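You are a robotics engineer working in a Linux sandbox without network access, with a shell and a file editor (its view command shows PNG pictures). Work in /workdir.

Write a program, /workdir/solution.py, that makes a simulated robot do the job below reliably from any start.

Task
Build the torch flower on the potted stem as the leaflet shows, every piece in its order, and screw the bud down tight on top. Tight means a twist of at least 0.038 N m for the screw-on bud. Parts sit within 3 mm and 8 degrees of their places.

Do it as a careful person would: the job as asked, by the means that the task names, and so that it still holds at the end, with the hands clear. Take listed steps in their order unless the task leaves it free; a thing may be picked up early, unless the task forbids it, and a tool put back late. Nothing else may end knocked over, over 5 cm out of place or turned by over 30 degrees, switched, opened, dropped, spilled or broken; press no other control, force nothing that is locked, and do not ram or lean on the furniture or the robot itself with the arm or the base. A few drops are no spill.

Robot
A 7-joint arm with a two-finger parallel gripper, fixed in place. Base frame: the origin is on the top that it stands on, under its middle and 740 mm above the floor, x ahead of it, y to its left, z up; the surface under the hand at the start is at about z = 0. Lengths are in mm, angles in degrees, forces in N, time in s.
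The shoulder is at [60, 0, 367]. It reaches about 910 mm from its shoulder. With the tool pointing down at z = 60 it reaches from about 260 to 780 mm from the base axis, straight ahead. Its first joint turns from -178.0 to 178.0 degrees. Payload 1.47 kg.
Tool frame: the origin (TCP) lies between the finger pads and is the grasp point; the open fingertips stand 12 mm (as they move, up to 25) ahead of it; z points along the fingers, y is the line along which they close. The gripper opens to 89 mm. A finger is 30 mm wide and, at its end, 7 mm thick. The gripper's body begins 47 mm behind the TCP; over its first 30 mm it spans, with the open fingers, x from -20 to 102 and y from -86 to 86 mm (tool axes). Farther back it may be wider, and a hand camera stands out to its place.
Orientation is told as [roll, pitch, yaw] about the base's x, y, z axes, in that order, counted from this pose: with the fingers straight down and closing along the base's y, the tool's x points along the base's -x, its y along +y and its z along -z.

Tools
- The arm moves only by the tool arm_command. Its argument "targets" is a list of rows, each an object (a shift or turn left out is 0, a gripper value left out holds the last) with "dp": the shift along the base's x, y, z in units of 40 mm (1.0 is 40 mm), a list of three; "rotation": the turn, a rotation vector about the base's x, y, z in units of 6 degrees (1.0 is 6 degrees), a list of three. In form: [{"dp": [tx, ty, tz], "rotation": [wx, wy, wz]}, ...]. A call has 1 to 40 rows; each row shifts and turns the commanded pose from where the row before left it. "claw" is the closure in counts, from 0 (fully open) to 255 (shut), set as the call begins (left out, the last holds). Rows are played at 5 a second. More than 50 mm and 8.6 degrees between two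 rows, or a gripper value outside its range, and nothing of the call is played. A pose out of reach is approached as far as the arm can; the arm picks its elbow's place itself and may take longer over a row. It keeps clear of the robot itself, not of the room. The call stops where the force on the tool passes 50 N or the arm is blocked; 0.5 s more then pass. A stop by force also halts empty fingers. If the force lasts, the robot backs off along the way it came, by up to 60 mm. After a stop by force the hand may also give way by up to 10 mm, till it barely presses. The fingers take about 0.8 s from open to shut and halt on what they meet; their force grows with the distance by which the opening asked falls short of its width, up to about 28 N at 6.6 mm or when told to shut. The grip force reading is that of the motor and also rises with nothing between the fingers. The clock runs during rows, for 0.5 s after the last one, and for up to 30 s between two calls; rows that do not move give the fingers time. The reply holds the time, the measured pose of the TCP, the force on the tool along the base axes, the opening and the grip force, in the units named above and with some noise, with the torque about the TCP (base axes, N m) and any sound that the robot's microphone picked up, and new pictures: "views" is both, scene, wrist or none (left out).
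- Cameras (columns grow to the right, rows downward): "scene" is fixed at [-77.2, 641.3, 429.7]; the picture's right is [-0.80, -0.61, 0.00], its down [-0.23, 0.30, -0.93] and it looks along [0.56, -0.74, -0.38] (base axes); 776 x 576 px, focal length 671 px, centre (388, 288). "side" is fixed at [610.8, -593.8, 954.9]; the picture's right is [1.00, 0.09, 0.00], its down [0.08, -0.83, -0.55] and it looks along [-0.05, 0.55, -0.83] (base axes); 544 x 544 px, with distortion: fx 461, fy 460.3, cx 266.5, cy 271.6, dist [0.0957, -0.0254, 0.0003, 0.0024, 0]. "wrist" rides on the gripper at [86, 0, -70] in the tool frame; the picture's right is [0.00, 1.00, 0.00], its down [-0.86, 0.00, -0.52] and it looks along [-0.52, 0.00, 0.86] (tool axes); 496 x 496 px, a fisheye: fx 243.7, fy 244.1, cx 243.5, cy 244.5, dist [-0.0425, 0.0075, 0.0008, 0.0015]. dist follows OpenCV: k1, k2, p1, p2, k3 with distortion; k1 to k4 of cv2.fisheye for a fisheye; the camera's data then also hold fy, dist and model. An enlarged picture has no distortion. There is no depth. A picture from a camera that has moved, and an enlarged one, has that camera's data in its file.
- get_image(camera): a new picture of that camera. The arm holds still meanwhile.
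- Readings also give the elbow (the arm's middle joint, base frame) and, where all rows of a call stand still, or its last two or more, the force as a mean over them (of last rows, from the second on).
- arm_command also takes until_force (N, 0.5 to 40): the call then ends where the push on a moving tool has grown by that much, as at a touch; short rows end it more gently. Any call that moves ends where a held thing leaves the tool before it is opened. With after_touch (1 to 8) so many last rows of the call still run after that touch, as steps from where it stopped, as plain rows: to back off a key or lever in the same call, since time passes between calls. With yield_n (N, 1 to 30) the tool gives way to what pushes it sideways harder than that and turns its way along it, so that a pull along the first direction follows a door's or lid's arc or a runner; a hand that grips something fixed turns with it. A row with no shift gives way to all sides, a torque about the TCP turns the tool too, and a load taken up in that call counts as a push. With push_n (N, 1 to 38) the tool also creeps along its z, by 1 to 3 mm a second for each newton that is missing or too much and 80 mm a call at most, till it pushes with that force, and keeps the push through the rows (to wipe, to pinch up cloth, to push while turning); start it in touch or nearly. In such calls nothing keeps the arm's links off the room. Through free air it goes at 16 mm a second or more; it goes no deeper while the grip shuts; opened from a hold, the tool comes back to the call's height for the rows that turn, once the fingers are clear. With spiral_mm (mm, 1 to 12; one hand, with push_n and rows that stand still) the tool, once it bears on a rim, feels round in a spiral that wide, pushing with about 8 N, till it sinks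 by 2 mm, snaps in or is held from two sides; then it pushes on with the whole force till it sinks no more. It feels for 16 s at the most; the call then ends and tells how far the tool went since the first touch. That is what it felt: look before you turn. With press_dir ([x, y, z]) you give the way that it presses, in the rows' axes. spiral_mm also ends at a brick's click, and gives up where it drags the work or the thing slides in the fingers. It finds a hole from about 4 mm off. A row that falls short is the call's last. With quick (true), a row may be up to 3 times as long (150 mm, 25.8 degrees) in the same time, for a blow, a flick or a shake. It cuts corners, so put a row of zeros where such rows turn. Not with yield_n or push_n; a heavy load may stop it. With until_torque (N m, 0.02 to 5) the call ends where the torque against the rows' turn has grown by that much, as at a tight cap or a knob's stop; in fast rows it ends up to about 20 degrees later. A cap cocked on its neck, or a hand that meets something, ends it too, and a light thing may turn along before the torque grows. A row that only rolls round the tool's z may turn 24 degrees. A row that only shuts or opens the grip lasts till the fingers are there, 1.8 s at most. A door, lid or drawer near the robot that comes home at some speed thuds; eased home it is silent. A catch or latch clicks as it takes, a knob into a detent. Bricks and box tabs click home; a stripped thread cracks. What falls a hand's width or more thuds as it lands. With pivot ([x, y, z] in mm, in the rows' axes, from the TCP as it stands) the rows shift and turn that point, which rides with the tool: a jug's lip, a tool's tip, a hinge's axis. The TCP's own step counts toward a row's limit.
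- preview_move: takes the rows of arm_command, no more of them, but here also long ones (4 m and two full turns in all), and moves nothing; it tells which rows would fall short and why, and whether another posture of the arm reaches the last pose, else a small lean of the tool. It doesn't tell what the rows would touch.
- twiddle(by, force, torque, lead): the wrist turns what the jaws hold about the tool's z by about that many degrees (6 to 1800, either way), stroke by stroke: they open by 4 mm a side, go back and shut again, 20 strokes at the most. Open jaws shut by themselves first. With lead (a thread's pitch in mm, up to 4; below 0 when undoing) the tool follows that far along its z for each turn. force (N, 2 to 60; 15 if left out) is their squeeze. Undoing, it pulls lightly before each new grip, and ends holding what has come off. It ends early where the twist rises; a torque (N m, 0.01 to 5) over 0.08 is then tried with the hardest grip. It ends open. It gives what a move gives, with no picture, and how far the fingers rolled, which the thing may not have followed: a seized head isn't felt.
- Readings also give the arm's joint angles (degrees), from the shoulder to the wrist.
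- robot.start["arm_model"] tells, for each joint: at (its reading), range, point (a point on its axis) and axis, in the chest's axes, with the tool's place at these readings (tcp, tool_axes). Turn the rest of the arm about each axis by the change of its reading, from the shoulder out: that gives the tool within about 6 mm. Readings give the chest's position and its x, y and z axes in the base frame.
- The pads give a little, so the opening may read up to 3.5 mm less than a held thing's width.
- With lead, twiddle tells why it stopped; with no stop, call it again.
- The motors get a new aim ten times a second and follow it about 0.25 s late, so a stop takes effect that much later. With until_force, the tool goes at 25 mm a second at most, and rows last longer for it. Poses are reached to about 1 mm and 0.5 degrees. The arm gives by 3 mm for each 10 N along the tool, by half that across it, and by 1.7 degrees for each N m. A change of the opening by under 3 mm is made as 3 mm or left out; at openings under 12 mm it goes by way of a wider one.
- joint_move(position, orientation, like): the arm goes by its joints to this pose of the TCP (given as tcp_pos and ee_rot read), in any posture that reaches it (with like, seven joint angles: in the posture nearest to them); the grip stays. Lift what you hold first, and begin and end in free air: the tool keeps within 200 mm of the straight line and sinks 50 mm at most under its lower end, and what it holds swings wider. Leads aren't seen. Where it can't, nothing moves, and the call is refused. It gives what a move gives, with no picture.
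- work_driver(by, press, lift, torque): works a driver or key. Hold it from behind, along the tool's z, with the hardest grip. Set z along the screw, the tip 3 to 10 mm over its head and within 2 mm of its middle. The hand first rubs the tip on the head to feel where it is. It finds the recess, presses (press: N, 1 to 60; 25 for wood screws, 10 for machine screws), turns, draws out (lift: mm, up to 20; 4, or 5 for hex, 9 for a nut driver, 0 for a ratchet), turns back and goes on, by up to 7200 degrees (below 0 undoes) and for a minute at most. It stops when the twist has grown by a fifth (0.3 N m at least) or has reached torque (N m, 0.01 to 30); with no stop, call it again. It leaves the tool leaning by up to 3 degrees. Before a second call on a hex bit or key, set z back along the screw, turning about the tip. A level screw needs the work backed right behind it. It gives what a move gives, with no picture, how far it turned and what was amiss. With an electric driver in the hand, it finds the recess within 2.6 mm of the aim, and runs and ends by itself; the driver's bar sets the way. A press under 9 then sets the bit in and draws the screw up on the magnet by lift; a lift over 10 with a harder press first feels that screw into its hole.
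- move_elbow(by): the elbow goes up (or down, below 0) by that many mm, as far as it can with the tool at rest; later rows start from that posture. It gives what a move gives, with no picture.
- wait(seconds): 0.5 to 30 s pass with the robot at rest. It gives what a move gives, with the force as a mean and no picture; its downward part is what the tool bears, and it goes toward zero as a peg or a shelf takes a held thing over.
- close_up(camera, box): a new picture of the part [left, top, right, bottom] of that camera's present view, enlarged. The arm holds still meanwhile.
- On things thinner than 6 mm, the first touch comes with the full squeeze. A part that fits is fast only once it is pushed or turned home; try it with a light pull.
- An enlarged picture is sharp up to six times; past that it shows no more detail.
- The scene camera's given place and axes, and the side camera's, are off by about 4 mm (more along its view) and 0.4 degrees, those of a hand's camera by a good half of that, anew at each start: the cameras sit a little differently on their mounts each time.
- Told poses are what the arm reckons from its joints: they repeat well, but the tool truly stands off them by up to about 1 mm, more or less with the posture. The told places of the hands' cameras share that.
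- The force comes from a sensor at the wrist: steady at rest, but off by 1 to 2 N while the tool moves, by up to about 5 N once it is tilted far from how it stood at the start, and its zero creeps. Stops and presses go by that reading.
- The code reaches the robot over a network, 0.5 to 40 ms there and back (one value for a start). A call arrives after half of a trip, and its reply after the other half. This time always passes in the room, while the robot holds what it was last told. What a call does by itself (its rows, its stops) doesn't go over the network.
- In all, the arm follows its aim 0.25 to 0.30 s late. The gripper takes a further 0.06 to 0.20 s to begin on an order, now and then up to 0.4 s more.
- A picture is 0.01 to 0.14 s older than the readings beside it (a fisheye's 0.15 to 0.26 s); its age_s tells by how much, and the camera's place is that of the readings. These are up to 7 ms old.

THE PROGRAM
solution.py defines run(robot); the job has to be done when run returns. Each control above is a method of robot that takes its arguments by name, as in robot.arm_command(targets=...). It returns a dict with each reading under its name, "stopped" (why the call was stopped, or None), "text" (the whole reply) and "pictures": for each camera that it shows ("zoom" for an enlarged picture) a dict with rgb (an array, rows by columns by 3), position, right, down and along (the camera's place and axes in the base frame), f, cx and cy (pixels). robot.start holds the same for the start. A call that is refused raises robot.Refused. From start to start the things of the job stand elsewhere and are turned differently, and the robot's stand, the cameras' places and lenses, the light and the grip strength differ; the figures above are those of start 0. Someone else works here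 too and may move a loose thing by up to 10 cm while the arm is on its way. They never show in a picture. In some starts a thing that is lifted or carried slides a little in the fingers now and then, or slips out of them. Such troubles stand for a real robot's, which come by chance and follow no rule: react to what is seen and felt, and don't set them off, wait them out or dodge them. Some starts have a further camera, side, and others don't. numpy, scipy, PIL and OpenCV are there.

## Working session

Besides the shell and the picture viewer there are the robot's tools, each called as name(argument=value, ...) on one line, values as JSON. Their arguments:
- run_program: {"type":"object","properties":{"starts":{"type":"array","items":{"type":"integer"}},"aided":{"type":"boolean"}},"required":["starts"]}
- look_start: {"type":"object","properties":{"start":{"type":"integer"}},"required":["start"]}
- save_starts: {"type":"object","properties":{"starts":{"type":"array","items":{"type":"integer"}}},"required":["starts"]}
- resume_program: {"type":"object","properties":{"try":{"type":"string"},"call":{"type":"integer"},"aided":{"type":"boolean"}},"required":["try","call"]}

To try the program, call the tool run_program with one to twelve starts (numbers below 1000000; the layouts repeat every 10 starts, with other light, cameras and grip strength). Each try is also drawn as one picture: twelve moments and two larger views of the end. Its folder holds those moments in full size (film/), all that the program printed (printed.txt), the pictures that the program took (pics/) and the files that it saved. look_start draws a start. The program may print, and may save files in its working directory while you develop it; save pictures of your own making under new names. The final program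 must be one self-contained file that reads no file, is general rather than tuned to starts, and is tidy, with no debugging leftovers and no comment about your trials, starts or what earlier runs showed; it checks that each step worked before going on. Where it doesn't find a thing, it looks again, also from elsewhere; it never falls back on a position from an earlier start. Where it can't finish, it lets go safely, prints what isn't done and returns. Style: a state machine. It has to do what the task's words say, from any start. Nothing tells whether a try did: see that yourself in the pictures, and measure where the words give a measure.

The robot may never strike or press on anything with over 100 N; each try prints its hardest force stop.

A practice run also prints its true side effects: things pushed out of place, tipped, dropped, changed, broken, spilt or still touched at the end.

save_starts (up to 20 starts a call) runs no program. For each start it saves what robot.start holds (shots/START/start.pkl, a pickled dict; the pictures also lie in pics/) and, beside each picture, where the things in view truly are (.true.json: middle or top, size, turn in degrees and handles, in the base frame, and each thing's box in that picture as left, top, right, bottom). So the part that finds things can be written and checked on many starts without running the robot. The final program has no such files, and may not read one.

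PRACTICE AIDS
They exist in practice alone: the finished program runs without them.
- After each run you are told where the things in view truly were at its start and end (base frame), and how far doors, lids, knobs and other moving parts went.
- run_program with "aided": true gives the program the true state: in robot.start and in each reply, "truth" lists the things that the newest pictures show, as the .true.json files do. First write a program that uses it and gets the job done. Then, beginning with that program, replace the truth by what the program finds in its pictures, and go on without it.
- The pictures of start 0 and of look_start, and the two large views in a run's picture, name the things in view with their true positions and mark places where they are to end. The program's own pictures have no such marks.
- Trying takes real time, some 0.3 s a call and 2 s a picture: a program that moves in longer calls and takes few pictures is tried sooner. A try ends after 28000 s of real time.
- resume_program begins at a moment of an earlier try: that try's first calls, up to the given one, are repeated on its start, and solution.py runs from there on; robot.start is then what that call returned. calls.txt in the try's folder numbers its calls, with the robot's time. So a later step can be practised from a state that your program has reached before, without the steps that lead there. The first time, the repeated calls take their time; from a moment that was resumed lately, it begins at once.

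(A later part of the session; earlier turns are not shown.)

```bash
cd /workdir && ls && ls dev | tr '\n' ' ' && wc -l src/*.py && python dev/lg.py 046_start113 "CHOOSE 5" "CHOOSE 7" | grep -v "     off" | cut -c1-220 | head -120
```

```text
dev
log.txt
pics
runs
shots
solution.py
src
start0
v
_res.py armpix.py base.py bias.py chk.py core0.py dbg.py drag.py e1.py e2.py e3.py e4.py e5.py e6.py e7.py ed.py fit.pkl fit.py lg.py lg.sh lib.py mk.sh moved.py probes.py probes2.py res.py scan.py scene20.pkl scene21.pkl scene22.pkl scene23.pkl scene24.pkl scene25.pkl scene26.pkl scene27.pkl scene28.pkl scene29.pkl scr.py shapes0.py sheet.py snap.py stat.py t0.py t1.py t10.py t11.py t12.py t13.py t14.py t2.py t20.py t21.py t22.py t23.py t24.py t3.py t30.py t31.py t32.py t33.py t34.py t35.py t36.py t37.py t38.py t39.py t4.py t40.py t41.py t42.py t43.py t44.py t45.py t46.py t5.py t50.py t51.py t52.py t53.py t54.py t55.py t56.py t57.py t58.py t59.py t6.py t60.py t7.py t8.py t9.py tw.py x1.py x_def.py x_e.py x_flip.py x_near.py x_pot.py x_s2.py x_screw.py yaws.py zerr.py    119 src/a_geometry.py
   209 src/b_shapes.py
   150 src/c_hand.py
   600 src/d_vision.py
   362 src/e_plan.py
   218 src/f_robot.py
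   647 src/g_job.py
  2305 total

CHOOSE 5 stem sleeve
  plan cost 7.6 lean 0 wtilt 0 contact 8.4 drop 55 brush 0.0 width 13.7 pick [488.0,-244.1,28.6] |REACH
  fit#300 stem sleeve 0.68 moved [-1.8,-0.1,0.0] 0.2deg err[-0.4,-0.6,-2.9] tilt 0.3/0 |PICK |CARRY
  fit#308 stem sleeve 0.85 moved [-0.8,-0.2,0.9] 1.0deg err[-0.1,-0.8,-5.3] tilt 14.8/0
  fit#309 stem 0.95 moved [-0.2,0.4,-0.2] 0.0deg err[1.6,-0.5] |THREAD
   c595 701s arm_c {14,uf3.5} [262.8,-389.6,261.9] F [-0.4,-0.3,0.5] T 0.03 w 12.8 ! row 8: force
   c598 704s arm_c {10,uf3.5} [262.9,-390.8,261.8] F [-0.4,0.2,0.4] T 0.01 w 12.8 ! row 4: force
   c601 707s arm_c {10,uf3.5} [262.6,-390.0,261.8] F [-0.5,-0.1,0.5] T 0.03 w 12.8 ! row 4: force
   c604 710s arm_c {10,uf3.5} [263.7,-390.0,262.3] F [-0.3,-0.1,0.4] T 0.02 w 12.8 ! row 4: force
   c607 713s arm_c {10,uf3.5} [262.5,-390.4,261.9] F [-0.4,0.3,0.7] T 0.03 w 12.8 ! row 4: force
   c610 716s arm_c {10,uf3.5} [263.6,-390.4,261.9] F [-0.3,-0.3,0.4] T 0.01 w 12.8 ! row 5: force
   c613 719s arm_c {10,uf3.5} [262.5,-390.9,261.8] F [-0.5,0.0,0.4] T 0.02 w 12.8 ! row 5: force
   c616 722s arm_c {10,uf3.5} [263.6,-390.2,262.0] F [-0.5,0.0,0.4] T 0.02 w 12.8 ! row 4: force
   c619 724s arm_c {10,uf3.5} [263.6,-390.0,262.2] F [-0.4,0.1,0.5] T 0.02 w 12.8 ! row 4: force
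   c622 727s arm_c {10,uf3.5} [262.7,-390.2,262.0] F [-0.5,0.0,0.5] T 0.02 w 12.8 ! row 4: force
   c625 730s arm_c {10,uf3.5} [262.7,-390.5,261.8] F [-0.5,-0.1,0.7] T 0.03 w 12.8 ! row 4: force
   c628 733s arm_c {10,uf3.5} [263.9,-390.7,262.3] F [-0.4,-0.1,0.4] T 0.02 w 12.8 ! row 4: force
   c631 736s arm_c {10,uf3.5} [262.7,-390.7,261.9] F [-0.5,-0.1,0.4] T 0.02 w 12.8 ! row 5: force
   c634 739s arm_c {10,uf3.5} [262.8,-390.7,261.8] F [-0.5,-0.1,0.4] T 0.01 w 12.3 ! row 4: force
   c637 742s arm_c {10,uf3.5} [263.6,-389.9,262.2] F [-0.3,-0.1,0.2] T 0.02 w 12.3 ! row 4: force
   c640 745s arm_c {10,uf3.5} [262.7,-390.3,261.9] F [-0.6,-0.2,0.6] T 0.02 w 12.3 ! row 5: force
  fit#310 stem sleeve 0.65 moved [-0.4,-0.5,0.6] 6.2deg err[1.2,-1.0,30.6] tilt 5.7/0
CHOOSE 6 calyx
  plan cost 15.0 lean -28 wtilt 28 contact 2.7 drop 0 brush 1.0 width 16 pick [310.2,-157.2,50.1] |REACH
  fit#312 calyx 1.00 moved [1.0,1.5,0.8] 0.8deg err[1.3,4.2,-2.4] tilt 0.7/0 yawerr 0.4 |PICK
   c655 765s arm_c {15,uf4.0} [310.1,-157.0,53.3] F [-0.4,-0.2,1.2] T 0.05 w 24.9 ! row 15: force |CARRY
  fit#313 calyx 0.99 moved [0.9,-0.4,0.2] 3.6deg err[-1.7,2.3,-1.7] tilt 1.0/0 yawerr 0.6
  fit#314 stem 0.95 moved [0.5,0.2,-0.4] 0.0deg err[2.1,-0.3] |THREAD
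   c667 778s arm_c {14,uf3.5} [279.0,-386.6,272.5] F [0.3,-0.4,0.9] T 0.04 w 15.6 ! row 7: force
  fit#315 calyx 0.97 moved [0.3,-0.5,0.3] 0.7deg err[-0.7,2.1,-1.2] tilt 0.6/1 yawerr 0.6
   c671 782s arm_c {14,uf3.5} [278.7,-386.1,272.4] F [0.1,-0.4,1.0] T 0.03 w 15.6 ! row 7: force
  fit#316 calyx 0.99 moved [0.3,-0.5,0.3] 0.7deg err[-0.9,2.3,-1.1] tilt 0.6/1 yawerr 1.6
   c675 786s arm_c {14,uf3.5} [279.1,-387.0,272.3] F [0.2,-0.7,1.1] T 0.04 w 15.6 ! row 7: force
  fit#317 calyx 0.98 moved [0.3,-0.5,0.3] 0.8deg err[-0.5,2.6,-1.5] tilt 0.6/1 yawerr 1.6
   c679 790s arm_c {14,uf3.5} [280.9,-387.6,272.3] F [0.5,-0.5,1.0] T 0.04 w 15.6 ! row 7: force
  fit#318 calyx 0.97 moved [0.3,-0.5,0.4] 1.5deg err[-1.3,2.5,-1.0] tilt 1.3/1 yawerr 1.4
   c683 794s arm_c {14,uf3.5} [280.4,-386.7,272.4] F [0.2,-0.3,1.0] T 0.04 w 15.6 ! row 7: force
  fit#319 calyx 0.98 moved [0.2,-0.4,0.3] 1.9deg err[-1.3,2.1,-1.6] tilt 1.7/2 yawerr 1.2
  fit#321 calyx 0.93 moved [-0.3,-0.7,-14.5] 5.1deg err[-0.2,-0.0,1.5] tilt 4.1/5 yawerr 0.9 |ADJUST
  plan cost 14.3 lean -36 wtilt 36 contact 3.1 drop 0 brush 1.0 width 16 pick [272.8,-387.6,157.1] |INSPECT
  fit#322 calyx 0.92 moved [-0.4,0.2,-1.7] 0.8deg err[-0.6,0.2,-0.3] tilt 4.8/5 yawerr 1.1 |ADJUST
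  plan cost 14.3 lean 38 wtilt 38 contact 2.2 drop 0 brush 1.0 width 16 pick [271.4,-378.5,157.4] |INSPECT
  fit#323 calyx 0.92 moved [-0.3,0.0,0.5] 0.5deg err[-0.9,0.2,0.2] tilt 4.9/5 yawerr 0.9 |ADJUST
  plan cost 14.6 lean -28 wtilt 28 contact 2.7 drop 0 brush 1.0 width 16 pick [279.4,-386.1,158.3] |INSPECT
  fit#324 calyx 0.92 moved [0.2,0.2,-0.9] 0.4deg err[-0.8,0.4,-0.7] tilt 4.8/5 yawerr 1.0 |ADJUST
  plan cost 15.9 lean 38 wtilt 38 contact 1.8 drop 0 brush 1.0 width 16 pick [271.6,-388.6,157.6] |INSPECT
  fit#325 calyx 0.92 moved [0.2,-0.1,-0.4] 0.2deg err[-0.6,0.3,-1.1] tilt 4.8/5 yawerr 1.1 |GIVE_UP |FINISH |RSS
STACK [(ribbon bow,0.0),(leaf pair,1.2),(leaf pair,-2.2)]
```

```bash
cd /workdir && cat src/g_job.py
```

```text
# ---------------------------------------------------------------------------------------------
# The job, as a state machine.
# ---------------------------------------------------------------------------------------------

State = enum.Enum("State", "SURVEY SEARCH CLEAR CHOOSE REACH PICK SET_DOWN CARRY THREAD RELEASE "
                           "INSPECT ADJUST SCREW REGRIP STROKE TIGHTEN RECOVER GIVE_UP DONE "
                           "FINISH END")

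MOST_PLANS, MOST_SURVEYS, MOST_CLEARINGS, MOST_PROBES, MOST_STROKES = 12, 10, 6, 16, 36
YAW_TOLERANCES = (3.2, 4, 5, 6, 7)  # what passes after no, one, two ... adjustments
HEIGHT_TOLERANCE = 2.5
BUD_ENTRY, BUD_GRIP, BUD_OPENING, BUD_PRESS = 5.0, 276.0, 36.0, 1.3
FREE_RUN, WRIST_TRAVEL = 6 * 360 - 35.0, 115.0  # the turn before the bud begins to bear; the stroke
BEARING_TWIST, TIGHT_TWIST, MOST_TWIST = 0.025, 0.065, 0.09


def station(bearing, radius, lean, height=316.0):
    """A pose from which the hand camera looks down on the table."""
    swung = pose(BASE) @ turn(UP, np.clip(bearing, -108, 108))
    return swung @ pose((radius, 0, height)) @ tool_axes(180, lean)


class Feeler:
    """Where the stem's tip may be, from where it was thought to be, while a bore feels for it.

    The tip is chamfered, so a near miss stops lower than a wide one.  Below it is a shoulder.
    """

    CHAMFER, SLOPE, PASSES = 1.2, 1.2, 0.4

    def __init__(self, least_known, play):
        steps = np.arange(-4.5, 4.6, 0.25)
        self.play, self.places = play, lattice(steps, steps, [0])
        self.heights = np.arange(-2.5, 2.6, 0.25)[:, None]
        spread = norm(self.places) ** 2 - 0.6 * (self.places @ least_known) ** 2
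        self.belief = (1 + spread / 0.5) ** -2.5 * (1 + self.heights ** 2) ** -2

    def likeliest(self):
        near = np.exp(-(norm(self.places[:, None] - self.places) / 0.7) ** 2)
        return self.places[(near @ self.belief.sum(0)).argmax()]

    def stopped(self, offset, entered):
        """Takes note of a try that met the stem's tip, or entered and caught on the shoulder."""
        off = norm(self.places[:, :2] - offset[:2])
        missed = above(off, self.play + 0.4, 1.0)
        depth = self.SLOPE * np.maximum(self.play + self.CHAMFER - off, 0)
        noise = 0.45 + 0.4 * depth
        on_tip = missed * np.exp(-((offset[2] + depth - self.heights) / noise) ** 2) * 0.45 / noise
        self.belief *= 0.01 + ((1 - missed) * above(off, self.PASSES, 0.6) if entered else on_tip)


def upright(where):
    """A nearly upright pose without its tilt."""
    return placed(turn(UP, heading(where)), where[:3, 3])


class Job:
    def __init__(self, robot):
        self.hand = Hand(robot)
        self.fixed = np.zeros((2 * Ground.COUNT,) * 2, np.float32)
        self.pot, self.loose, self.stack = None, [], []
        self.plan = self.chosen = self.held = self.on_stem = self.last_seen = self.fault = None
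        self.tried, self.plans_made, self.adjustments = [], 0, 0
        self.surveys = self.clearings_left = 0
        self.strokes, self.turned, self.unloaded, self.tightened = 0, 0.0, 0.0, None

    def run(self, state=State.SURVEY):
        while state is not State.END:
            try:
                state = getattr(self, state.name.lower())()
            except Slipped:
                state = self.after_slip()
            except (Blocked, ValueError, self.hand.robot.Refused):
                onward = {State.GIVE_UP: State.FINISH, State.FINISH: State.END}
                state = onward.get(state, State.RECOVER)

    # What is known -------------------------------------------------------------------------

    @property
    def kind(self):
        return LEAFLET[len(self.stack)][0]

    @property
    def level(self):
        return SOIL + sum(kind.rise for kind, _ in LEAFLET[:len(self.stack)])

    @property
    def facing(self):
        """The bow's heading, from which the turns of the later pieces count."""
        return next((heading(thing.pose) for thing in self.stack if thing.kind is BOW), 0.0)

    @property
    def pieces(self):
        return [Thing(thing.kind, self.pot @ thing.pose) for thing in self.stack]

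    def plant(self, stem=True):
        if self.pot is None:
            return []
        own = [Thing(POT, self.pot)]
        if stem:
            own += [Thing(STEM, self.pot)] + [self.on_stem] * bool(self.on_stem)
        return own + self.pieces

    def room(self, without=None, stem=True, snug=False):
        loose = [thing for thing in self.loose if thing is not without]
        return Room(self.fixed, self.plant(stem) + loose, snug)

    def seats(self):
        """Every pose on the stem that is right for the piece in turn."""
        kind, yaw = LEAFLET[len(self.stack)]
        level = STEM_TOP - BUD_ENTRY if kind is BUD else self.level
        seat = raised(self.pot, level) @ turn(UP, self.facing + yaw)
        return seat @ spins(MOSS if kind is BOW else kind)

    def nearest_seat(self, where):
        seats = self.seats()
        if len(seats) > 9:
            return placed(upright(where), seats[0, :3, 3])
        return seats[angle_between(seats, where).argmin()]

    def go(self, target, like=None):
        if like is None:
            like = self.hand.arm.postures(target[None])[0][0]
        if self.hand.held_width:
            load = carry(self.held, self.plan.thing.kind.points[::9])
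            self.hand.travel(target, like, self.room(), load)
        else:
            self.hand.travel(target, like, self.room())

    def next_piece(self, placed_thing):
        self.stack.append(Thing(placed_thing.kind, inverse(self.pot) @ placed_thing.pose))
        self.on_stem = self.last_seen = None
        self.tried, self.plans_made, self.adjustments = [], 0, 0
        self.clearings_left = MOST_CLEARINGS if self.kind in (LEAVES, LARGE_WHORL) else 0
        return State.CHOOSE

    # Finding things ------------------------------------------------------------------------

    def scan(self, stations, around=None):
        """Wide pictures from the stations, and enlarged ones of what looks like parts."""
        wide, tiles = [], []
        self.hand.open(0)
        for target in stations:
            try:
                self.go(target)
            except Blocked:
                continue
            wide.append(self.hand.look())
            if self.pot is None:
                self.hand.lens.learn_cast(wide)
            known = self.plant() * bool(self.stack) + self.loose
            tiles += [self.hand.look_at(*tile) for tile in worth_enlarging(wide[-1], known, around)]
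        return wide, tiles

    def missing(self):
        kinds = [kind for kind, _ in LEAFLET[len(self.stack):]]
        for thing in self.loose:
            kinds.remove(thing.kind)
        return sorted(kinds, key=lambda kind: -kind.extent)

    def take_stock(self, views, around=None):
        """Finds the missing parts on the table; what may already sit on the stem is left out."""
        plant = self.plant() + [Thing(self.kind, self.seats()[0])]
        enough = 0.6 if self.surveys < 3 else 0.5
        for kind in self.missing():
            found = find_part(kind, views, plant + self.loose, around, enough)
            if found:
                self.loose.append(found)

    def survey(self):
        """Looks over the whole table for the pot, the parts and what is in the way."""
        self.surveys += 1
        if self.surveys > MOST_SURVEYS:
            return self.fail("the pot or a part was not found")
        side, out_by = 1 if self.surveys % 2 else -1, 9 * (self.surveys // 2 % 2)
        in_by = 7 * (self.surveys % 3 - 1)
        outer = [station(side * (bearing - out_by), 412, 28) for bearing in range(105, -106, -35)]
        inner = [station(side * (bearing + in_by), 360, -8) for bearing in range(-88, 89, 35)]
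        wide, tiles = self.scan(outer + inner)
        ground = Ground(wide)
        if not wide or not self.find_pot(ground, tiles + wide):
            return State.SURVEY
        if not self.hand.lens.calibrated and not self.calibrate(tiles):
            return State.SURVEY
        self.take_stock(tiles)
        self.fixed = Room.fixtures(ground.furniture(), ground.boards(tiles),
                                   self.plant() + self.loose)
        if self.kind in self.missing():
            self.on_stem = Thing(self.kind, self.seats()[0])
            return State.INSPECT
        return State.CHOOSE

    def find_pot(self, ground, views):
        """Tells whether the pot shows anywhere; under the flower, only a little of it does."""
        best = max((Fit(POT, guess, closest(views, guess[:3, 3] + 30 * UP)[:8], 6, upright_fit(10),
                        [Thing(piece.kind, guess @ piece.pose) for piece in self.stack])
                    for guess in ground.pots(self.stack)), key=match_of)
        if best.match > 0.3:
            self.pot = pose((*best.pose[:2, 3], 0))
        return best.match > 0.3

    def calibrate(self, tiles):
        """Looks at the stem and the pot from three sides, to learn where the camera sits."""
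        hand, (soil, tip) = self.hand, self.pot[:3, 3] + np.outer((SOIL, STEM_TOP), UP)
        pots, stems = closest(tiles, soil)[:8], []
        hand.open(WIDEST)
        for side in (60, 180, 300):
            self.go(placed(tool_axes(azimuth(tip) + side, 0), tip + 45 * UP))
            stems.append(hand.look_at(tip - 6 * UP, 14))
            pots.append(hand.look_at(soil, 55))
        sightings = [(POT, view) for view in pots] + [(STEM, view) for view in stems]
        self.pot = calibrate(hand.lens, self.pot, sightings)
        tops = [Fit(stem_above(210), self.pot, [view], 1.5, upright_fit(0.3)) for view in stems]
        hand.lens.calibrated = min(top.match for top in tops) > 0.4
        if not hand.lens.calibrated:
            hand.lens.seat = np.eye(4)
        return hand.lens.calibrated

    def search(self):
        """Looks from nearby for a part that is not where it was, and then everywhere."""
        around, self.last_seen = self.last_seen, None
        if around is None:
            return State.SURVEY
        radius = norm((around - BASE)[:2])
        reach = np.clip(radius, 340, 520)
        lean = np.clip(24 + (radius - reach) / 12, 8, 40)
        stations = [station(azimuth(around) + side, reach, lean, 290) for side in (-16, 0, 16)]
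        self.take_stock(self.scan(stations, around)[1], around)
        return State.CHOOSE

    def lose(self, thing):
        self.loose, self.last_seen = [t for t in self.loose if t is not thing], thing.middle
        return State.SEARCH

    # Taking a part -------------------------------------------------------------------------

    def plans(self, things):
        """Lists of plans for any of some parts, from the most to the least wanted sort."""
        arm, seats, tried = self.hand.arm, self.seats(), self.tried
        for snug in (False, True):
            rooms = [(t, self.room(t, True, snug), self.room(t, False, snug)) for t in things]
            yield [Planner(arm, seats, *both, tried, False).best(thing) for thing, *both in rooms]
            place = roomy_place(rooms[0][1], self.kind, self.pot[:3, 3])
            yield [plan_aside(arm, room, thing, place, tried, True) for thing, room, _ in rooms]
        yield [plan_aside(arm, room, thing, place, tried, False) for thing, room, _ in rooms]

    def shut_in(self, thing):
        """Tells whether the flower, as it grows, will hang over a part or bar the way to it."""
        gap = norm((thing.points - self.pot[:3, 3])[:, :2]).min() - LEAVES.radius
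        later = copy.copy(self)
        later.stack, later.loose = list(self.stack), []
        while thing.kind in [kind for kind, _ in LEAFLET[len(later.stack) + 1:]]:
            later.stack.append(Thing(later.kind, inverse(self.pot) @ later.seats()[0]))
        if gap > 70 or later.stack == self.stack:
            return False
        return gap < 8 or not any(next(later.plans([thing])))

    def clear(self):
        """Before a wide piece goes on, plans to move a part that lies too near the pot."""
        self.clearings_left -= 1
        for thing in filter(self.shut_in, self.loose):
            room = self.room(thing)
            place = roomy_place(room, thing.kind, self.pot[:3, 3])
            plan = plan_aside(self.hand.arm, room, thing, place, self.tried, True)
            if plan:
                self.plan, self.chosen = plan, thing
                return State.REACH
        self.clearings_left = 0
        return State.CHOOSE

    def choose(self):
        """Plans the grasp of the piece that is next on the leaflet."""
        if self.clearings_left:
            return State.CLEAR
        self.plans_made += 1
        if self.plans_made > MOST_PLANS:
            return self.fail("it was not found, or could not be put on the stem")
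        things = [thing for thing in self.loose if thing.kind is self.kind]
        if not things:
            return State.SEARCH
        plans = next(filter(any, self.plans(things)), None)
        if plans is None:
            return self.lose(things[0])
        best = np.argmin([plan.cost if plan else math.inf for plan in plans])
        self.plan, self.chosen = plans[best], things[best]
        return State.REACH

    def reach(self):
        """Goes near the part and makes sure that it still lies as planned."""
        plan, kind = self.plan, self.chosen.kind
        self.tried.append(plan.pick)
        self.hand.open(plan.jaws.opening)
        self.go(backed_off(plan.pick), plan.over_pick)
        view = self.hand.look_at(plan.thing.middle, kind.extent + 12)
        others = [thing for thing in self.loose if thing is not self.chosen]
        fit = Fit(kind, plan.thing.pose, [view], 4, (2, 2, 3, 2, 2, 0.5), others)
        if fit.match < 0.4:
            return self.lose(self.chosen)
        self.tried.pop()
        shift, angle = misfit(kind, plan.thing.pose, fit.pose)
        if shift > 3.5 or angle > 8:
            return self.lose(self.chosen)
        if fit.match > 0.55:
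            plan.pick, plan.thing = shifted(plan.pick, fit.middle - plan.thing.middle), fit
        return State.PICK

    def take(self, plan):
        """Feels its way onto the part and grips it; leaves it be if that does not go as planned."""
        hand, kind = self.hand, plan.thing.kind
        hand.move(backed_off(plan.pick))
        hand.feel([(plan.pick @ pose((0, 0, -9)), 5), (raised(plan.pick, -0.6), 1.5)])
        if distance(hand.tool, plan.pick) < 4.5 and hand.grip(plan.jaws.width, kind.soft):
            self.held = inverse(hand.tool) @ plan.thing.pose
            self.held[1, 3] -= carry(self.held, kind.middle[None])[0, 1]
            return True
        self.tried.append(plan.pick)
        hand.let_go(plan.jaws.opening)
        return False

    def pick(self):
        hand, plan = self.hand, self.plan
        if not self.take(plan):
            return self.lose(self.chosen)
        self.loose.remove(self.chosen)
        self.tried.append(plan.pick)
< truncated lines 328-343 >
...with contextlib.suppress(Blocked):
                self.go(raised(backed_off(plan.pick), 25), plan.over_pick)
                hand.feel([(raised(plan.pick, 25), 5)])
        part = Thing(plan.thing.kind, hand.aim @ self.held)
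        hand.feel([(raised(hand.aim, plan.thing.points[:, 2].min() - part.points[:, 2].min()), 2)])
        part = Thing(plan.thing.kind, hand.tool @ self.held)
        hand.let_go(plan.jaws.opening)
        return self.lose(part)

    # Putting it on the stem ----------------------------------------------------------------

    def see_held(self):
        """Measures how the part lies between the fingers; tells whether it was made out."""
        kind = self.kind.squeezed(self.held[1, :3], self.hand.opening)
        view = self.hand.look_at(Thing(kind, self.hand.tool @ self.held).middle, kind.extent + 14)
        about = pose((0, 0, tip_reach(self.hand.opening) - 4))
        best = Fit(kind, view.tool @ self.held, [view], 3, (2, 4, 6, 0.8, 1, 0.8), frame=view.tool)
        enough = best.match + 0.15
        for swung, slid in itertools.product((0, 14, -14, 30, -30), (0, 6, 12)):
            if best.match > 0.85:
                break
            guess = pose((0, 0, slid)) @ about @ turn(EY, swung) @ inverse(about) @ self.held
            fit = Fit(kind, view.tool @ guess, [view], 4, (2, 6, 6, 2.5, 1, 2.5), frame=view.tool)
            best = fit if fit.match > max(enough, best.match) else best
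        self.held = inverse(view.tool) @ best.pose
        return best.match > 0.4

    def still_held(self):
        """Looks at the held part again, and takes note of it only if it has plainly moved."""
        before, seen = self.held, self.see_held()
        if distance(before, self.held) < 1 and angle_between(before, self.held) < 2.5:
            self.held = before
        return seen

    def home(self):
        """The tool's pose that has the held part on its seat."""
        return self.nearest_seat(self.plan.home @ self.held) @ inverse(self.held)

    def lookout(self, tool, side):
        """A pose over the stem, just so far off that neither hand nor part hides the stem's top."""
        arm, load, eye = self.hand.arm, carry(self.held, self.kind.points[::3]), CAMERA[:3, 3]
        shaft = self.pot[:3, 3] + lattice([-4, 4], [-4, 4], STEM_TOP - np.arange(0, 26, 5))
        least = 90 if self.kind is SLEEVE else 30
        offsets = lattice(side * np.arange(least, 110, 6), np.arange(-120, 121, 15))
        offsets = offsets[norm(offsets).argsort()] @ [tool[:3, 1], np.cross(tool[:3, 1], UP)]
        plain = placed(tool_axes(back_of(tool), 25), tool[:3, 3])
        for leaning in between(tool, plain, (0, 0.35, 0.7, 1)):
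            poses = shifted(self.over_stem(leaning), offsets)
            joints, reached = arm.solve(poses, self.plan.over_home)
            for there in poses[reached & (arm.strain(joints) < 3)]:
                seen = carry(inverse(there), shaft)
                if not (behind_hand(seen, self.hand.opening).any()
                        or (unit(seen - eye) @ unit(load - eye).T).max() > 0.9995):
                    return there
        return self.over_stem(tool)

    def over_stem(self, tool):
        load = carry(self.held, self.kind.points)
        return aloft(tool, np.concatenate([self.plan.jaws.skin, load]))

    def carry(self):
        """Brings the part over the stem, and measures both as they stand."""
        hand = self.hand
        tip = self.pot[:3, 3] + (STEM_TOP - 10) * UP
        self.go(self.lookout(self.plan.home, 1), self.plan.over_home)
        views = [hand.look_at(tip, 20)]
        if not self.see_held() or angle_between(self.home(), self.plan.home) > 40:
            return State.SET_DOWN
        hand.move(self.lookout(self.home(), -1), rest=1)
        views.append(hand.look_at(tip, 20))
        stem = find_stem(stem_above(max(self.level + 2, 210)), self.pot, views)
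        if stem is None:
            return self.lose_stem()
        self.pot = pose((*stem.pose[:2, 3], 0))
        return State.THREAD

    def lose_stem(self):
        self.set_down()
        return State.SURVEY

    def thread(self):
        """Feels for the stem with the bore, then slides the part down as far as the hand can go."""
        hand, is_bud = self.hand, self.kind is BUD
        hand.move(self.over_stem(self.home()), rest=1)
        feeler = Feeler(np.cross(hand.tool[:3, 1], UP), 0.25 if is_bud else 0.6)
        tip, seat_level = self.pot[:3, 3] + STEM_TOP * UP, self.seats()[0, 2, 3]
        clear, entered = STEM_TOP + 5, False
        for _ in range(MOST_PROBES):
            slack = ((hand.aim - hand.tool) @ self.held)[:3, 3] * (1, 1, 0)
            line = shifted(self.home(), feeler.likeliest() + slack)
            lowest = max(0, STEM_TOP - self.level - stem_room(self.held, hand.opening),
                         0.5 - self.room(stem=False).hand_gap(line[None], self.plan.jaws.skin)[0])
            if is_bud and lowest > 0:
                return State.SET_DOWN
            depth = BUD_ENTRY + 2 if is_bud else np.clip(STEM_TOP - seat_level - lowest, 6, 17)
            hand.move(raised(line, clear - seat_level), rest=not entered)
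            caught = hand.feel([(raised(line, STEM_TOP - depth - seat_level), 1.6)], 3.5)
            base = (hand.tool @ self.held)[:3, 3]
            entered = base[2] < STEM_TOP - 3.4
            if not caught or (entered and is_bud):
                break
            feeler.stopped(base - tip, entered)
            clear = base[2] + 2.5 if entered else STEM_TOP + 5
            hand.move(raised(hand.aim, clear - base[2]), rest=not entered)
            if not entered and not self.still_held():
                return State.SET_DOWN
        if not entered:
            return self.lose_stem()
        self.on_stem = Thing(self.kind, self.home() @ self.held)
        if not caught and not is_bud:
            end = raised(line, min(lowest, hand.aim[2, 3] - line[2, 3]))
            hand.feel([(raised(end, min(5, hand.aim[2, 3] - end[2, 3])), 5), (end, 1.2)], 5)
        return State.RELEASE

    def release(self):
        self.last_seen = self.hand.tool[:3, 3]
        self.on_stem = Thing(self.kind, self.nearest_seat(self.hand.tool @ self.held))
        self.hand.let_go(self.plan.jaws.opening)
        return State.INSPECT

    def look_at_stem(self):
        """Two pictures of the piece in turn on the stem, from either side."""
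        hand, middle, radius = self.hand, self.on_stem.middle, self.kind.extent + 14
        hand.level = CARRY_LEVEL + 35 * (self.kind is BUD)
        hand.rise(self.room())
        hand.open(WIDEST)
        over = station(azimuth(middle), norm((middle - BASE)[:2]) - 25, 15, hand.level + 28)
        self.go(shifted(over, 55 * over[:3, 1]))
        first = hand.look_at(middle, radius)
        hand.move(shifted(over, -55 * over[:3, 1]), rest=1)
        return [first, hand.look_at(middle, radius)]

    def see_on_stem(self, views):
        """The piece in turn as it sits on the stem, or None if it is not there."""
        kind, seat = self.kind, self.on_stem.pose
        most = 12 * (15 // kind.folds) if kind.folds else 0
        yaws = sorted(range(-most, most + 1, 12), key=abs)
        best = None
        for rise, yaw in itertools.product((0, 7), yaws):
            fit = Fit(kind, raised(seat, rise) @ turn(UP, yaw), views, 4, (3, 3, 12, 0.8, 0.8, 3))
            best = max(best or fit, fit, key=match_of)
            if best.match > 0.8:
                break
        return best if best.match > 0.5 else None

    def see_bow(self, views):
        """Measures the bow anew while it still shows: the pieces put on it may turn it along."""
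        for i, piece in enumerate(self.pieces):
            over_it = self.pieces[i + 1:] + [self.on_stem]
            if piece.kind is BOW and len(over_it) < 3:
                bow = Fit(BOW, piece.pose, views, 4, (0.5, 0.5, 12, 0.8, 0.8, 0.5), over_it)
                if bow.match > 0.6:
                    self.stack[i].pose = placed(upright(bow.pose), self.stack[i].pose[:3, 3])

    def inspect(self):
        """Checks that the piece is on the stem, down on the one before and rightly turned."""
        views = self.look_at_stem()
        found = self.on_stem = self.see_on_stem(views)
        if found is None:
            self.hand.level = CARRY_LEVEL
            return State.SEARCH
        self.see_bow(views)
        seat = self.nearest_seat(found.pose)
        if self.kind is BUD:
            down = found.pose[2, 3] < self.level + 3
            return State.DONE if down and self.tightened else State.SCREW
        if (abs(wrap(heading(found.pose) - heading(seat))) > YAW_TOLERANCES[self.adjustments]
                or found.pose[2, 3] - seat[2, 3] > HEIGHT_TOLERANCE):
            if self.adjustments + 1 == len(YAW_TOLERANCES):
                return self.fail("it does not sit right on the stem")
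            return State.ADJUST
        return self.next_piece(Thing(self.kind, placed(upright(found.pose), seat[:3, 3])))

    def adjust(self):
        """Takes the piece again, turns it clear of the one below and presses it to its place."""
        hand, seat = self.hand, self.nearest_seat(self.on_stem.pose)
        self.adjustments += 1
        rise = self.on_stem.pose[2, 3] - seat[2, 3]
        thing = Thing(self.kind, placed(upright(self.on_stem.pose),
                                        seat[:3, 3] + rise * (rise > HEIGHT_TOLERANCE) * UP))
        room = self.room(stem=False)
        plan = Planner(hand.arm, seat[None], room, room, self.tried, True).best(thing)
        if plan is None:
            self.adjustments = len(YAW_TOLERANCES) - 1
            return State.INSPECT
        self.plan = plan
        hand.open(plan.jaws.opening)
        self.go(backed_off(plan.pick), plan.over_pick)
        if not self.take(plan):
            return State.INSPECT
        hand.pause()
        self.see_held()
        error = wrap(heading(seat) - heading(hand.tool @ self.held))
        axis = pose((hand.tool @ self.held)[:3, 3])
        angles = np.linspace(0, error, 2 + int(abs(error) / 3))
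        turned = axis @ turn(UP, angles) @ inverse(axis) @ hand.aim
        hand.feel([(tool, 3) for tool in raised(turned, 2.5)]
                  + [(raised(turned[-1], seat[2, 3] - thing.pose[2, 3]), 2)], 6)
        self.see_held()
        return State.RELEASE

    # The bud, and the end ------------------------------------------------------------------

    def see_bud(self, views):
        bud = Fit(BUD, upright(self.on_stem.pose), views, 4, upright_fit(3, 0.5))
        return bud if bud.match > 0.5 else None

    def screw(self):
        """Brings the open hand down over the bud, with the wrist wound back."""
        hand, axis = self.hand, self.pot[:3, 3]
        grip = placed(tool_axes(azimuth(axis) + WRIST_TRAVEL - 180, 0), axis + BUD_GRIP * UP)
        self.tightened, self.strokes = None, self.strokes + 1
        if self.strokes > MOST_STROKES:
            return self.fail("it did not come tight")
        hand.open(BUD_OPENING)
        self.go(raised(grip, 45))
        if self.see_bud([hand.look_at(self.on_stem.middle, 42)]) is None:
            return State.INSPECT
        return State.INSPECT if hand.feel([(grip, 5)], 3) else State.REGRIP

    def regrip(self):
        """Takes the bud anew, centred on it by sight so that the pot stays flat on the table."""
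        hand = self.hand
        self.strokes += 1
        hand.open(BUD_OPENING)
        views = [hand.look_at(self.on_stem.middle, 42)]
        if hand.wrist > WRIST_TRAVEL - 35:
            hand.roll(-WRIST_TRAVEL - hand.wrist, 20)
            views.append(hand.look_at(self.on_stem.middle, 42))
        bud = self.see_bud(views)
        if bud is None or self.strokes > MOST_STROKES:
            return State.INSPECT
        self.on_stem, self.pot, hand.aim = bud, placed(self.pot, (*bud.pose[:2, 3], 0)), hand.tool
        hand.move(placed(tool_axes(hand.back, 0), self.pot[:3, 3] + BUD_GRIP * UP), rest=1)
        self.unloaded = hand.steady_twist()
        if not hand.grip(2 * BUD.grips[0][0]):
            hand.open(BUD_OPENING)
            return State.INSPECT
        hand.move(raised(hand.aim, -BUD_PRESS))
        return State.STROKE if self.turned < FREE_RUN - 10 else State.TIGHTEN

    def stroke(self):
        """Runs the bud down the thread, as far as the wrist goes or till it begins to bear."""
        hand, start = self.hand, self.hand.back
        free = hand.roll(min(WRIST_TRAVEL - hand.wrist, FREE_RUN - self.turned), 7, 0.04)
        self.turned += (start - hand.back + 10) % 360 - 10
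        return State.REGRIP if free else State.TIGHTEN

    def tighten(self):
        """Presses the pot harder on the table and turns on by small steps, measuring the twist."""
        hand, start, twists = self.hand, self.hand.back, [0.0, 0.0]
        hand.move(raised(hand.aim, -BUD_PRESS * np.clip(1 + (self.turned - FREE_RUN) / 30, 1, 2.5)))
        for _ in range(7):
            hand.roll(2 if max(twists) > BEARING_TWIST else 4, 1)
            twists.append(hand.twist - self.unloaded)
            if np.mean(twists[-3:]) > TIGHT_TWIST or (twists[-1] > MOST_TWIST
                                                      and twists[-2] > BEARING_TWIST):
                self.tightened = np.mean(twists[-2:])
                hand.let_go(BUD_OPENING)
                return State.INSPECT
        self.turned += wrap(start - hand.back)
        return State.REGRIP

    def after_slip(self):
        """A part that left the fingers over the stem may be on it; else it has to be found."""
        self.last_seen = (self.hand.tool @ self.held)[:3, 3]
        over_stem = self.plan.to_stem and norm(self.last_seen[:2] - self.pot[:2, 3]) < 15
        return State.RELEASE if over_stem else State.SEARCH

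    def recover(self):
        """After a move that did not get through: lets go of what is held, and goes on."""
        self.plans_made += 1
        if self.plans_made > MOST_PLANS:
            return self.fail("the arm could not get there")
        self.hand.retreat()
        if self.hand.held_width:
            return State.RELEASE if self.on_stem else State.SET_DOWN
        if self.on_stem:
            return State.INSPECT
        return State.SURVEY if self.pot is None else State.CHOOSE

    def fail(self, fault):
        self.fault = fault
        return State.GIVE_UP

    def give_up(self):
        names = ", ".join(kind.name for kind, _ in LEAFLET[len(self.stack):])
        print(f"Not done: {names}. Stopped at the {self.kind.name}: {self.fault}.")
        if self.hand.held_width:
            self.set_down()
        return State.FINISH

    def done(self):
        print(f"The flower is built; the bud was tightened with {self.tightened:.3f} N m.")
        return State.FINISH

    def finish(self):
        """Takes the open hand up and away."""
        self.hand.rise(self.room())
        self.hand.open(WIDEST)
        return State.END


def run(robot):
    Job(robot).run()
```

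```bash
cd /workdir && python dev/lg.py 046_start113 "CHOOSE 3" "CHOOSE 4" | grep -v "     off" | cut -c1-200 | head -30; echo; grep -n "CHOOSE 5" -A60 runs/046_start113/printed.txt 2>/dev/null | cut -c1-200 | head -70; ls runs | tail -5; cat dev/lib.py
```

```text
CHOOSE 3 stem sleeve
  plan cost 6.8 lean 38 wtilt 38 contact 8.3 drop 22 brush 0.0 width 13.7 pick [353.1,-245.6,48.5] |REACH
  fit#238 stem sleeve 1.00 moved [-1.9,0.3,0.2] 0.5deg err[-0.7,-0.4,-2.6] tilt 0.5/0 |PICK |CARRY
  fit#239 stem sleeve 0.94 moved [-0.2,-0.0,0.4] 1.2deg err[1.5,-0.5,-1.8] tilt 1.6/1
  fit#265 stem 0.93 moved [0.9,1.9,0.0] 0.0deg err[2.1,-0.3] |THREAD
  fit#291 stem sleeve 0.83 moved [-0.1,0.6,-6.2] 9.8deg err[2.1,0.5,0.8] tilt 9.8/0
  fit#292 ribbon bow 0.82 moved [-0.1,-1.0,-0.2] 0.3deg err[4.1,-0.1,-0.2] tilt 0.3/0 yawerr -0.2

044_start110
044_start111
045_start108
046_start113
046_start114
import glob,pickle,sys,time,json
for f in sorted(glob.glob('/workdir/src/[a-z]_*.py')): exec(compile(open(f).read(),f,'exec'))
sys.path.insert(0,'/workdir/dev'); from sheet import sheet
np.set_printoptions(precision=2, suppress=True, linewidth=170)
def mkview(l,lens):
    p=l['pic']; told=pose(p['position'],squared_up([p['right'],p['down'],p['along']]))
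    v=View(p,told@inverse(CAMERA),l['last']['grip_width'],lens); v.tag=l['tag']; return v
def overlay(v,things,im=None,col=(0,255,255)):
    im=v.rgb.copy() if im is None else im
    for t in things:
        for p in outline(v,t.kind.mesh,t.pose,np.zeros(v.size[::-1],np.uint8))[1]: im[int(round(p[1])),int(round(p[0]))]=col; im[int(round(p[1]))+1,int(round(p[0]))]=col
    return im
KINDS={k.name:k for k in [MOSS,BOW,LEAVES,SLEEVE,CALYX,LARGE_WHORL,MEDIUM_WHORL,SMALL_WHORL,WIDE_CUP,MEDIUM_CUP,NARROW_CUP,BUD,POT,STEM]}
class Log:
    def __init__(s,name):
        d=glob.glob(f'/workdir/runs/{name}*')[-1]; s.d=pickle.load(open(d+'/log.pkl','rb')); s.lens=Lens(); s.lens.seat=s.d['seat']; s.lens.cast=s.d['cast']; s.c={}
        s.n=len(s.d['views']); s.fits=s.d['fits']
    def __getitem__(s,i):
        if i not in s.c:
            r=s.d['views'][i]; v=View({**r['pic'],'rgb':cv2.imdecode(r['pic']['rgb'],1)},r['tool'],r['opening'],s.lens); v.id=i; v.truth=r['truth']; v.state=r['state']; s.c[i]=v
        return s.c[i]
    def wide(s,i): return s.d['views'][i]['pic'].get('model')=='fisheye'
    def showfits(s,ids,out='/workdir/v/a.png',cols=4,size=400):
        ims=[];lab=[]
        for i in ids:
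            f=s.fits[i]
            for j in f['views']:
                k=KINDS[f['kind']]
                im=overlay(s[j],[Thing(k,f['guess'])],col=(0,0,255)); ims.append(overlay(s[j],[Thing(k,f['pose'])],im)); lab.append(f"#{i} v{j} {f['kind']} {f['match']:.2f}")
        sheet(ims,out,cols,size,lab)
EX=np.eye(3)[0]
```

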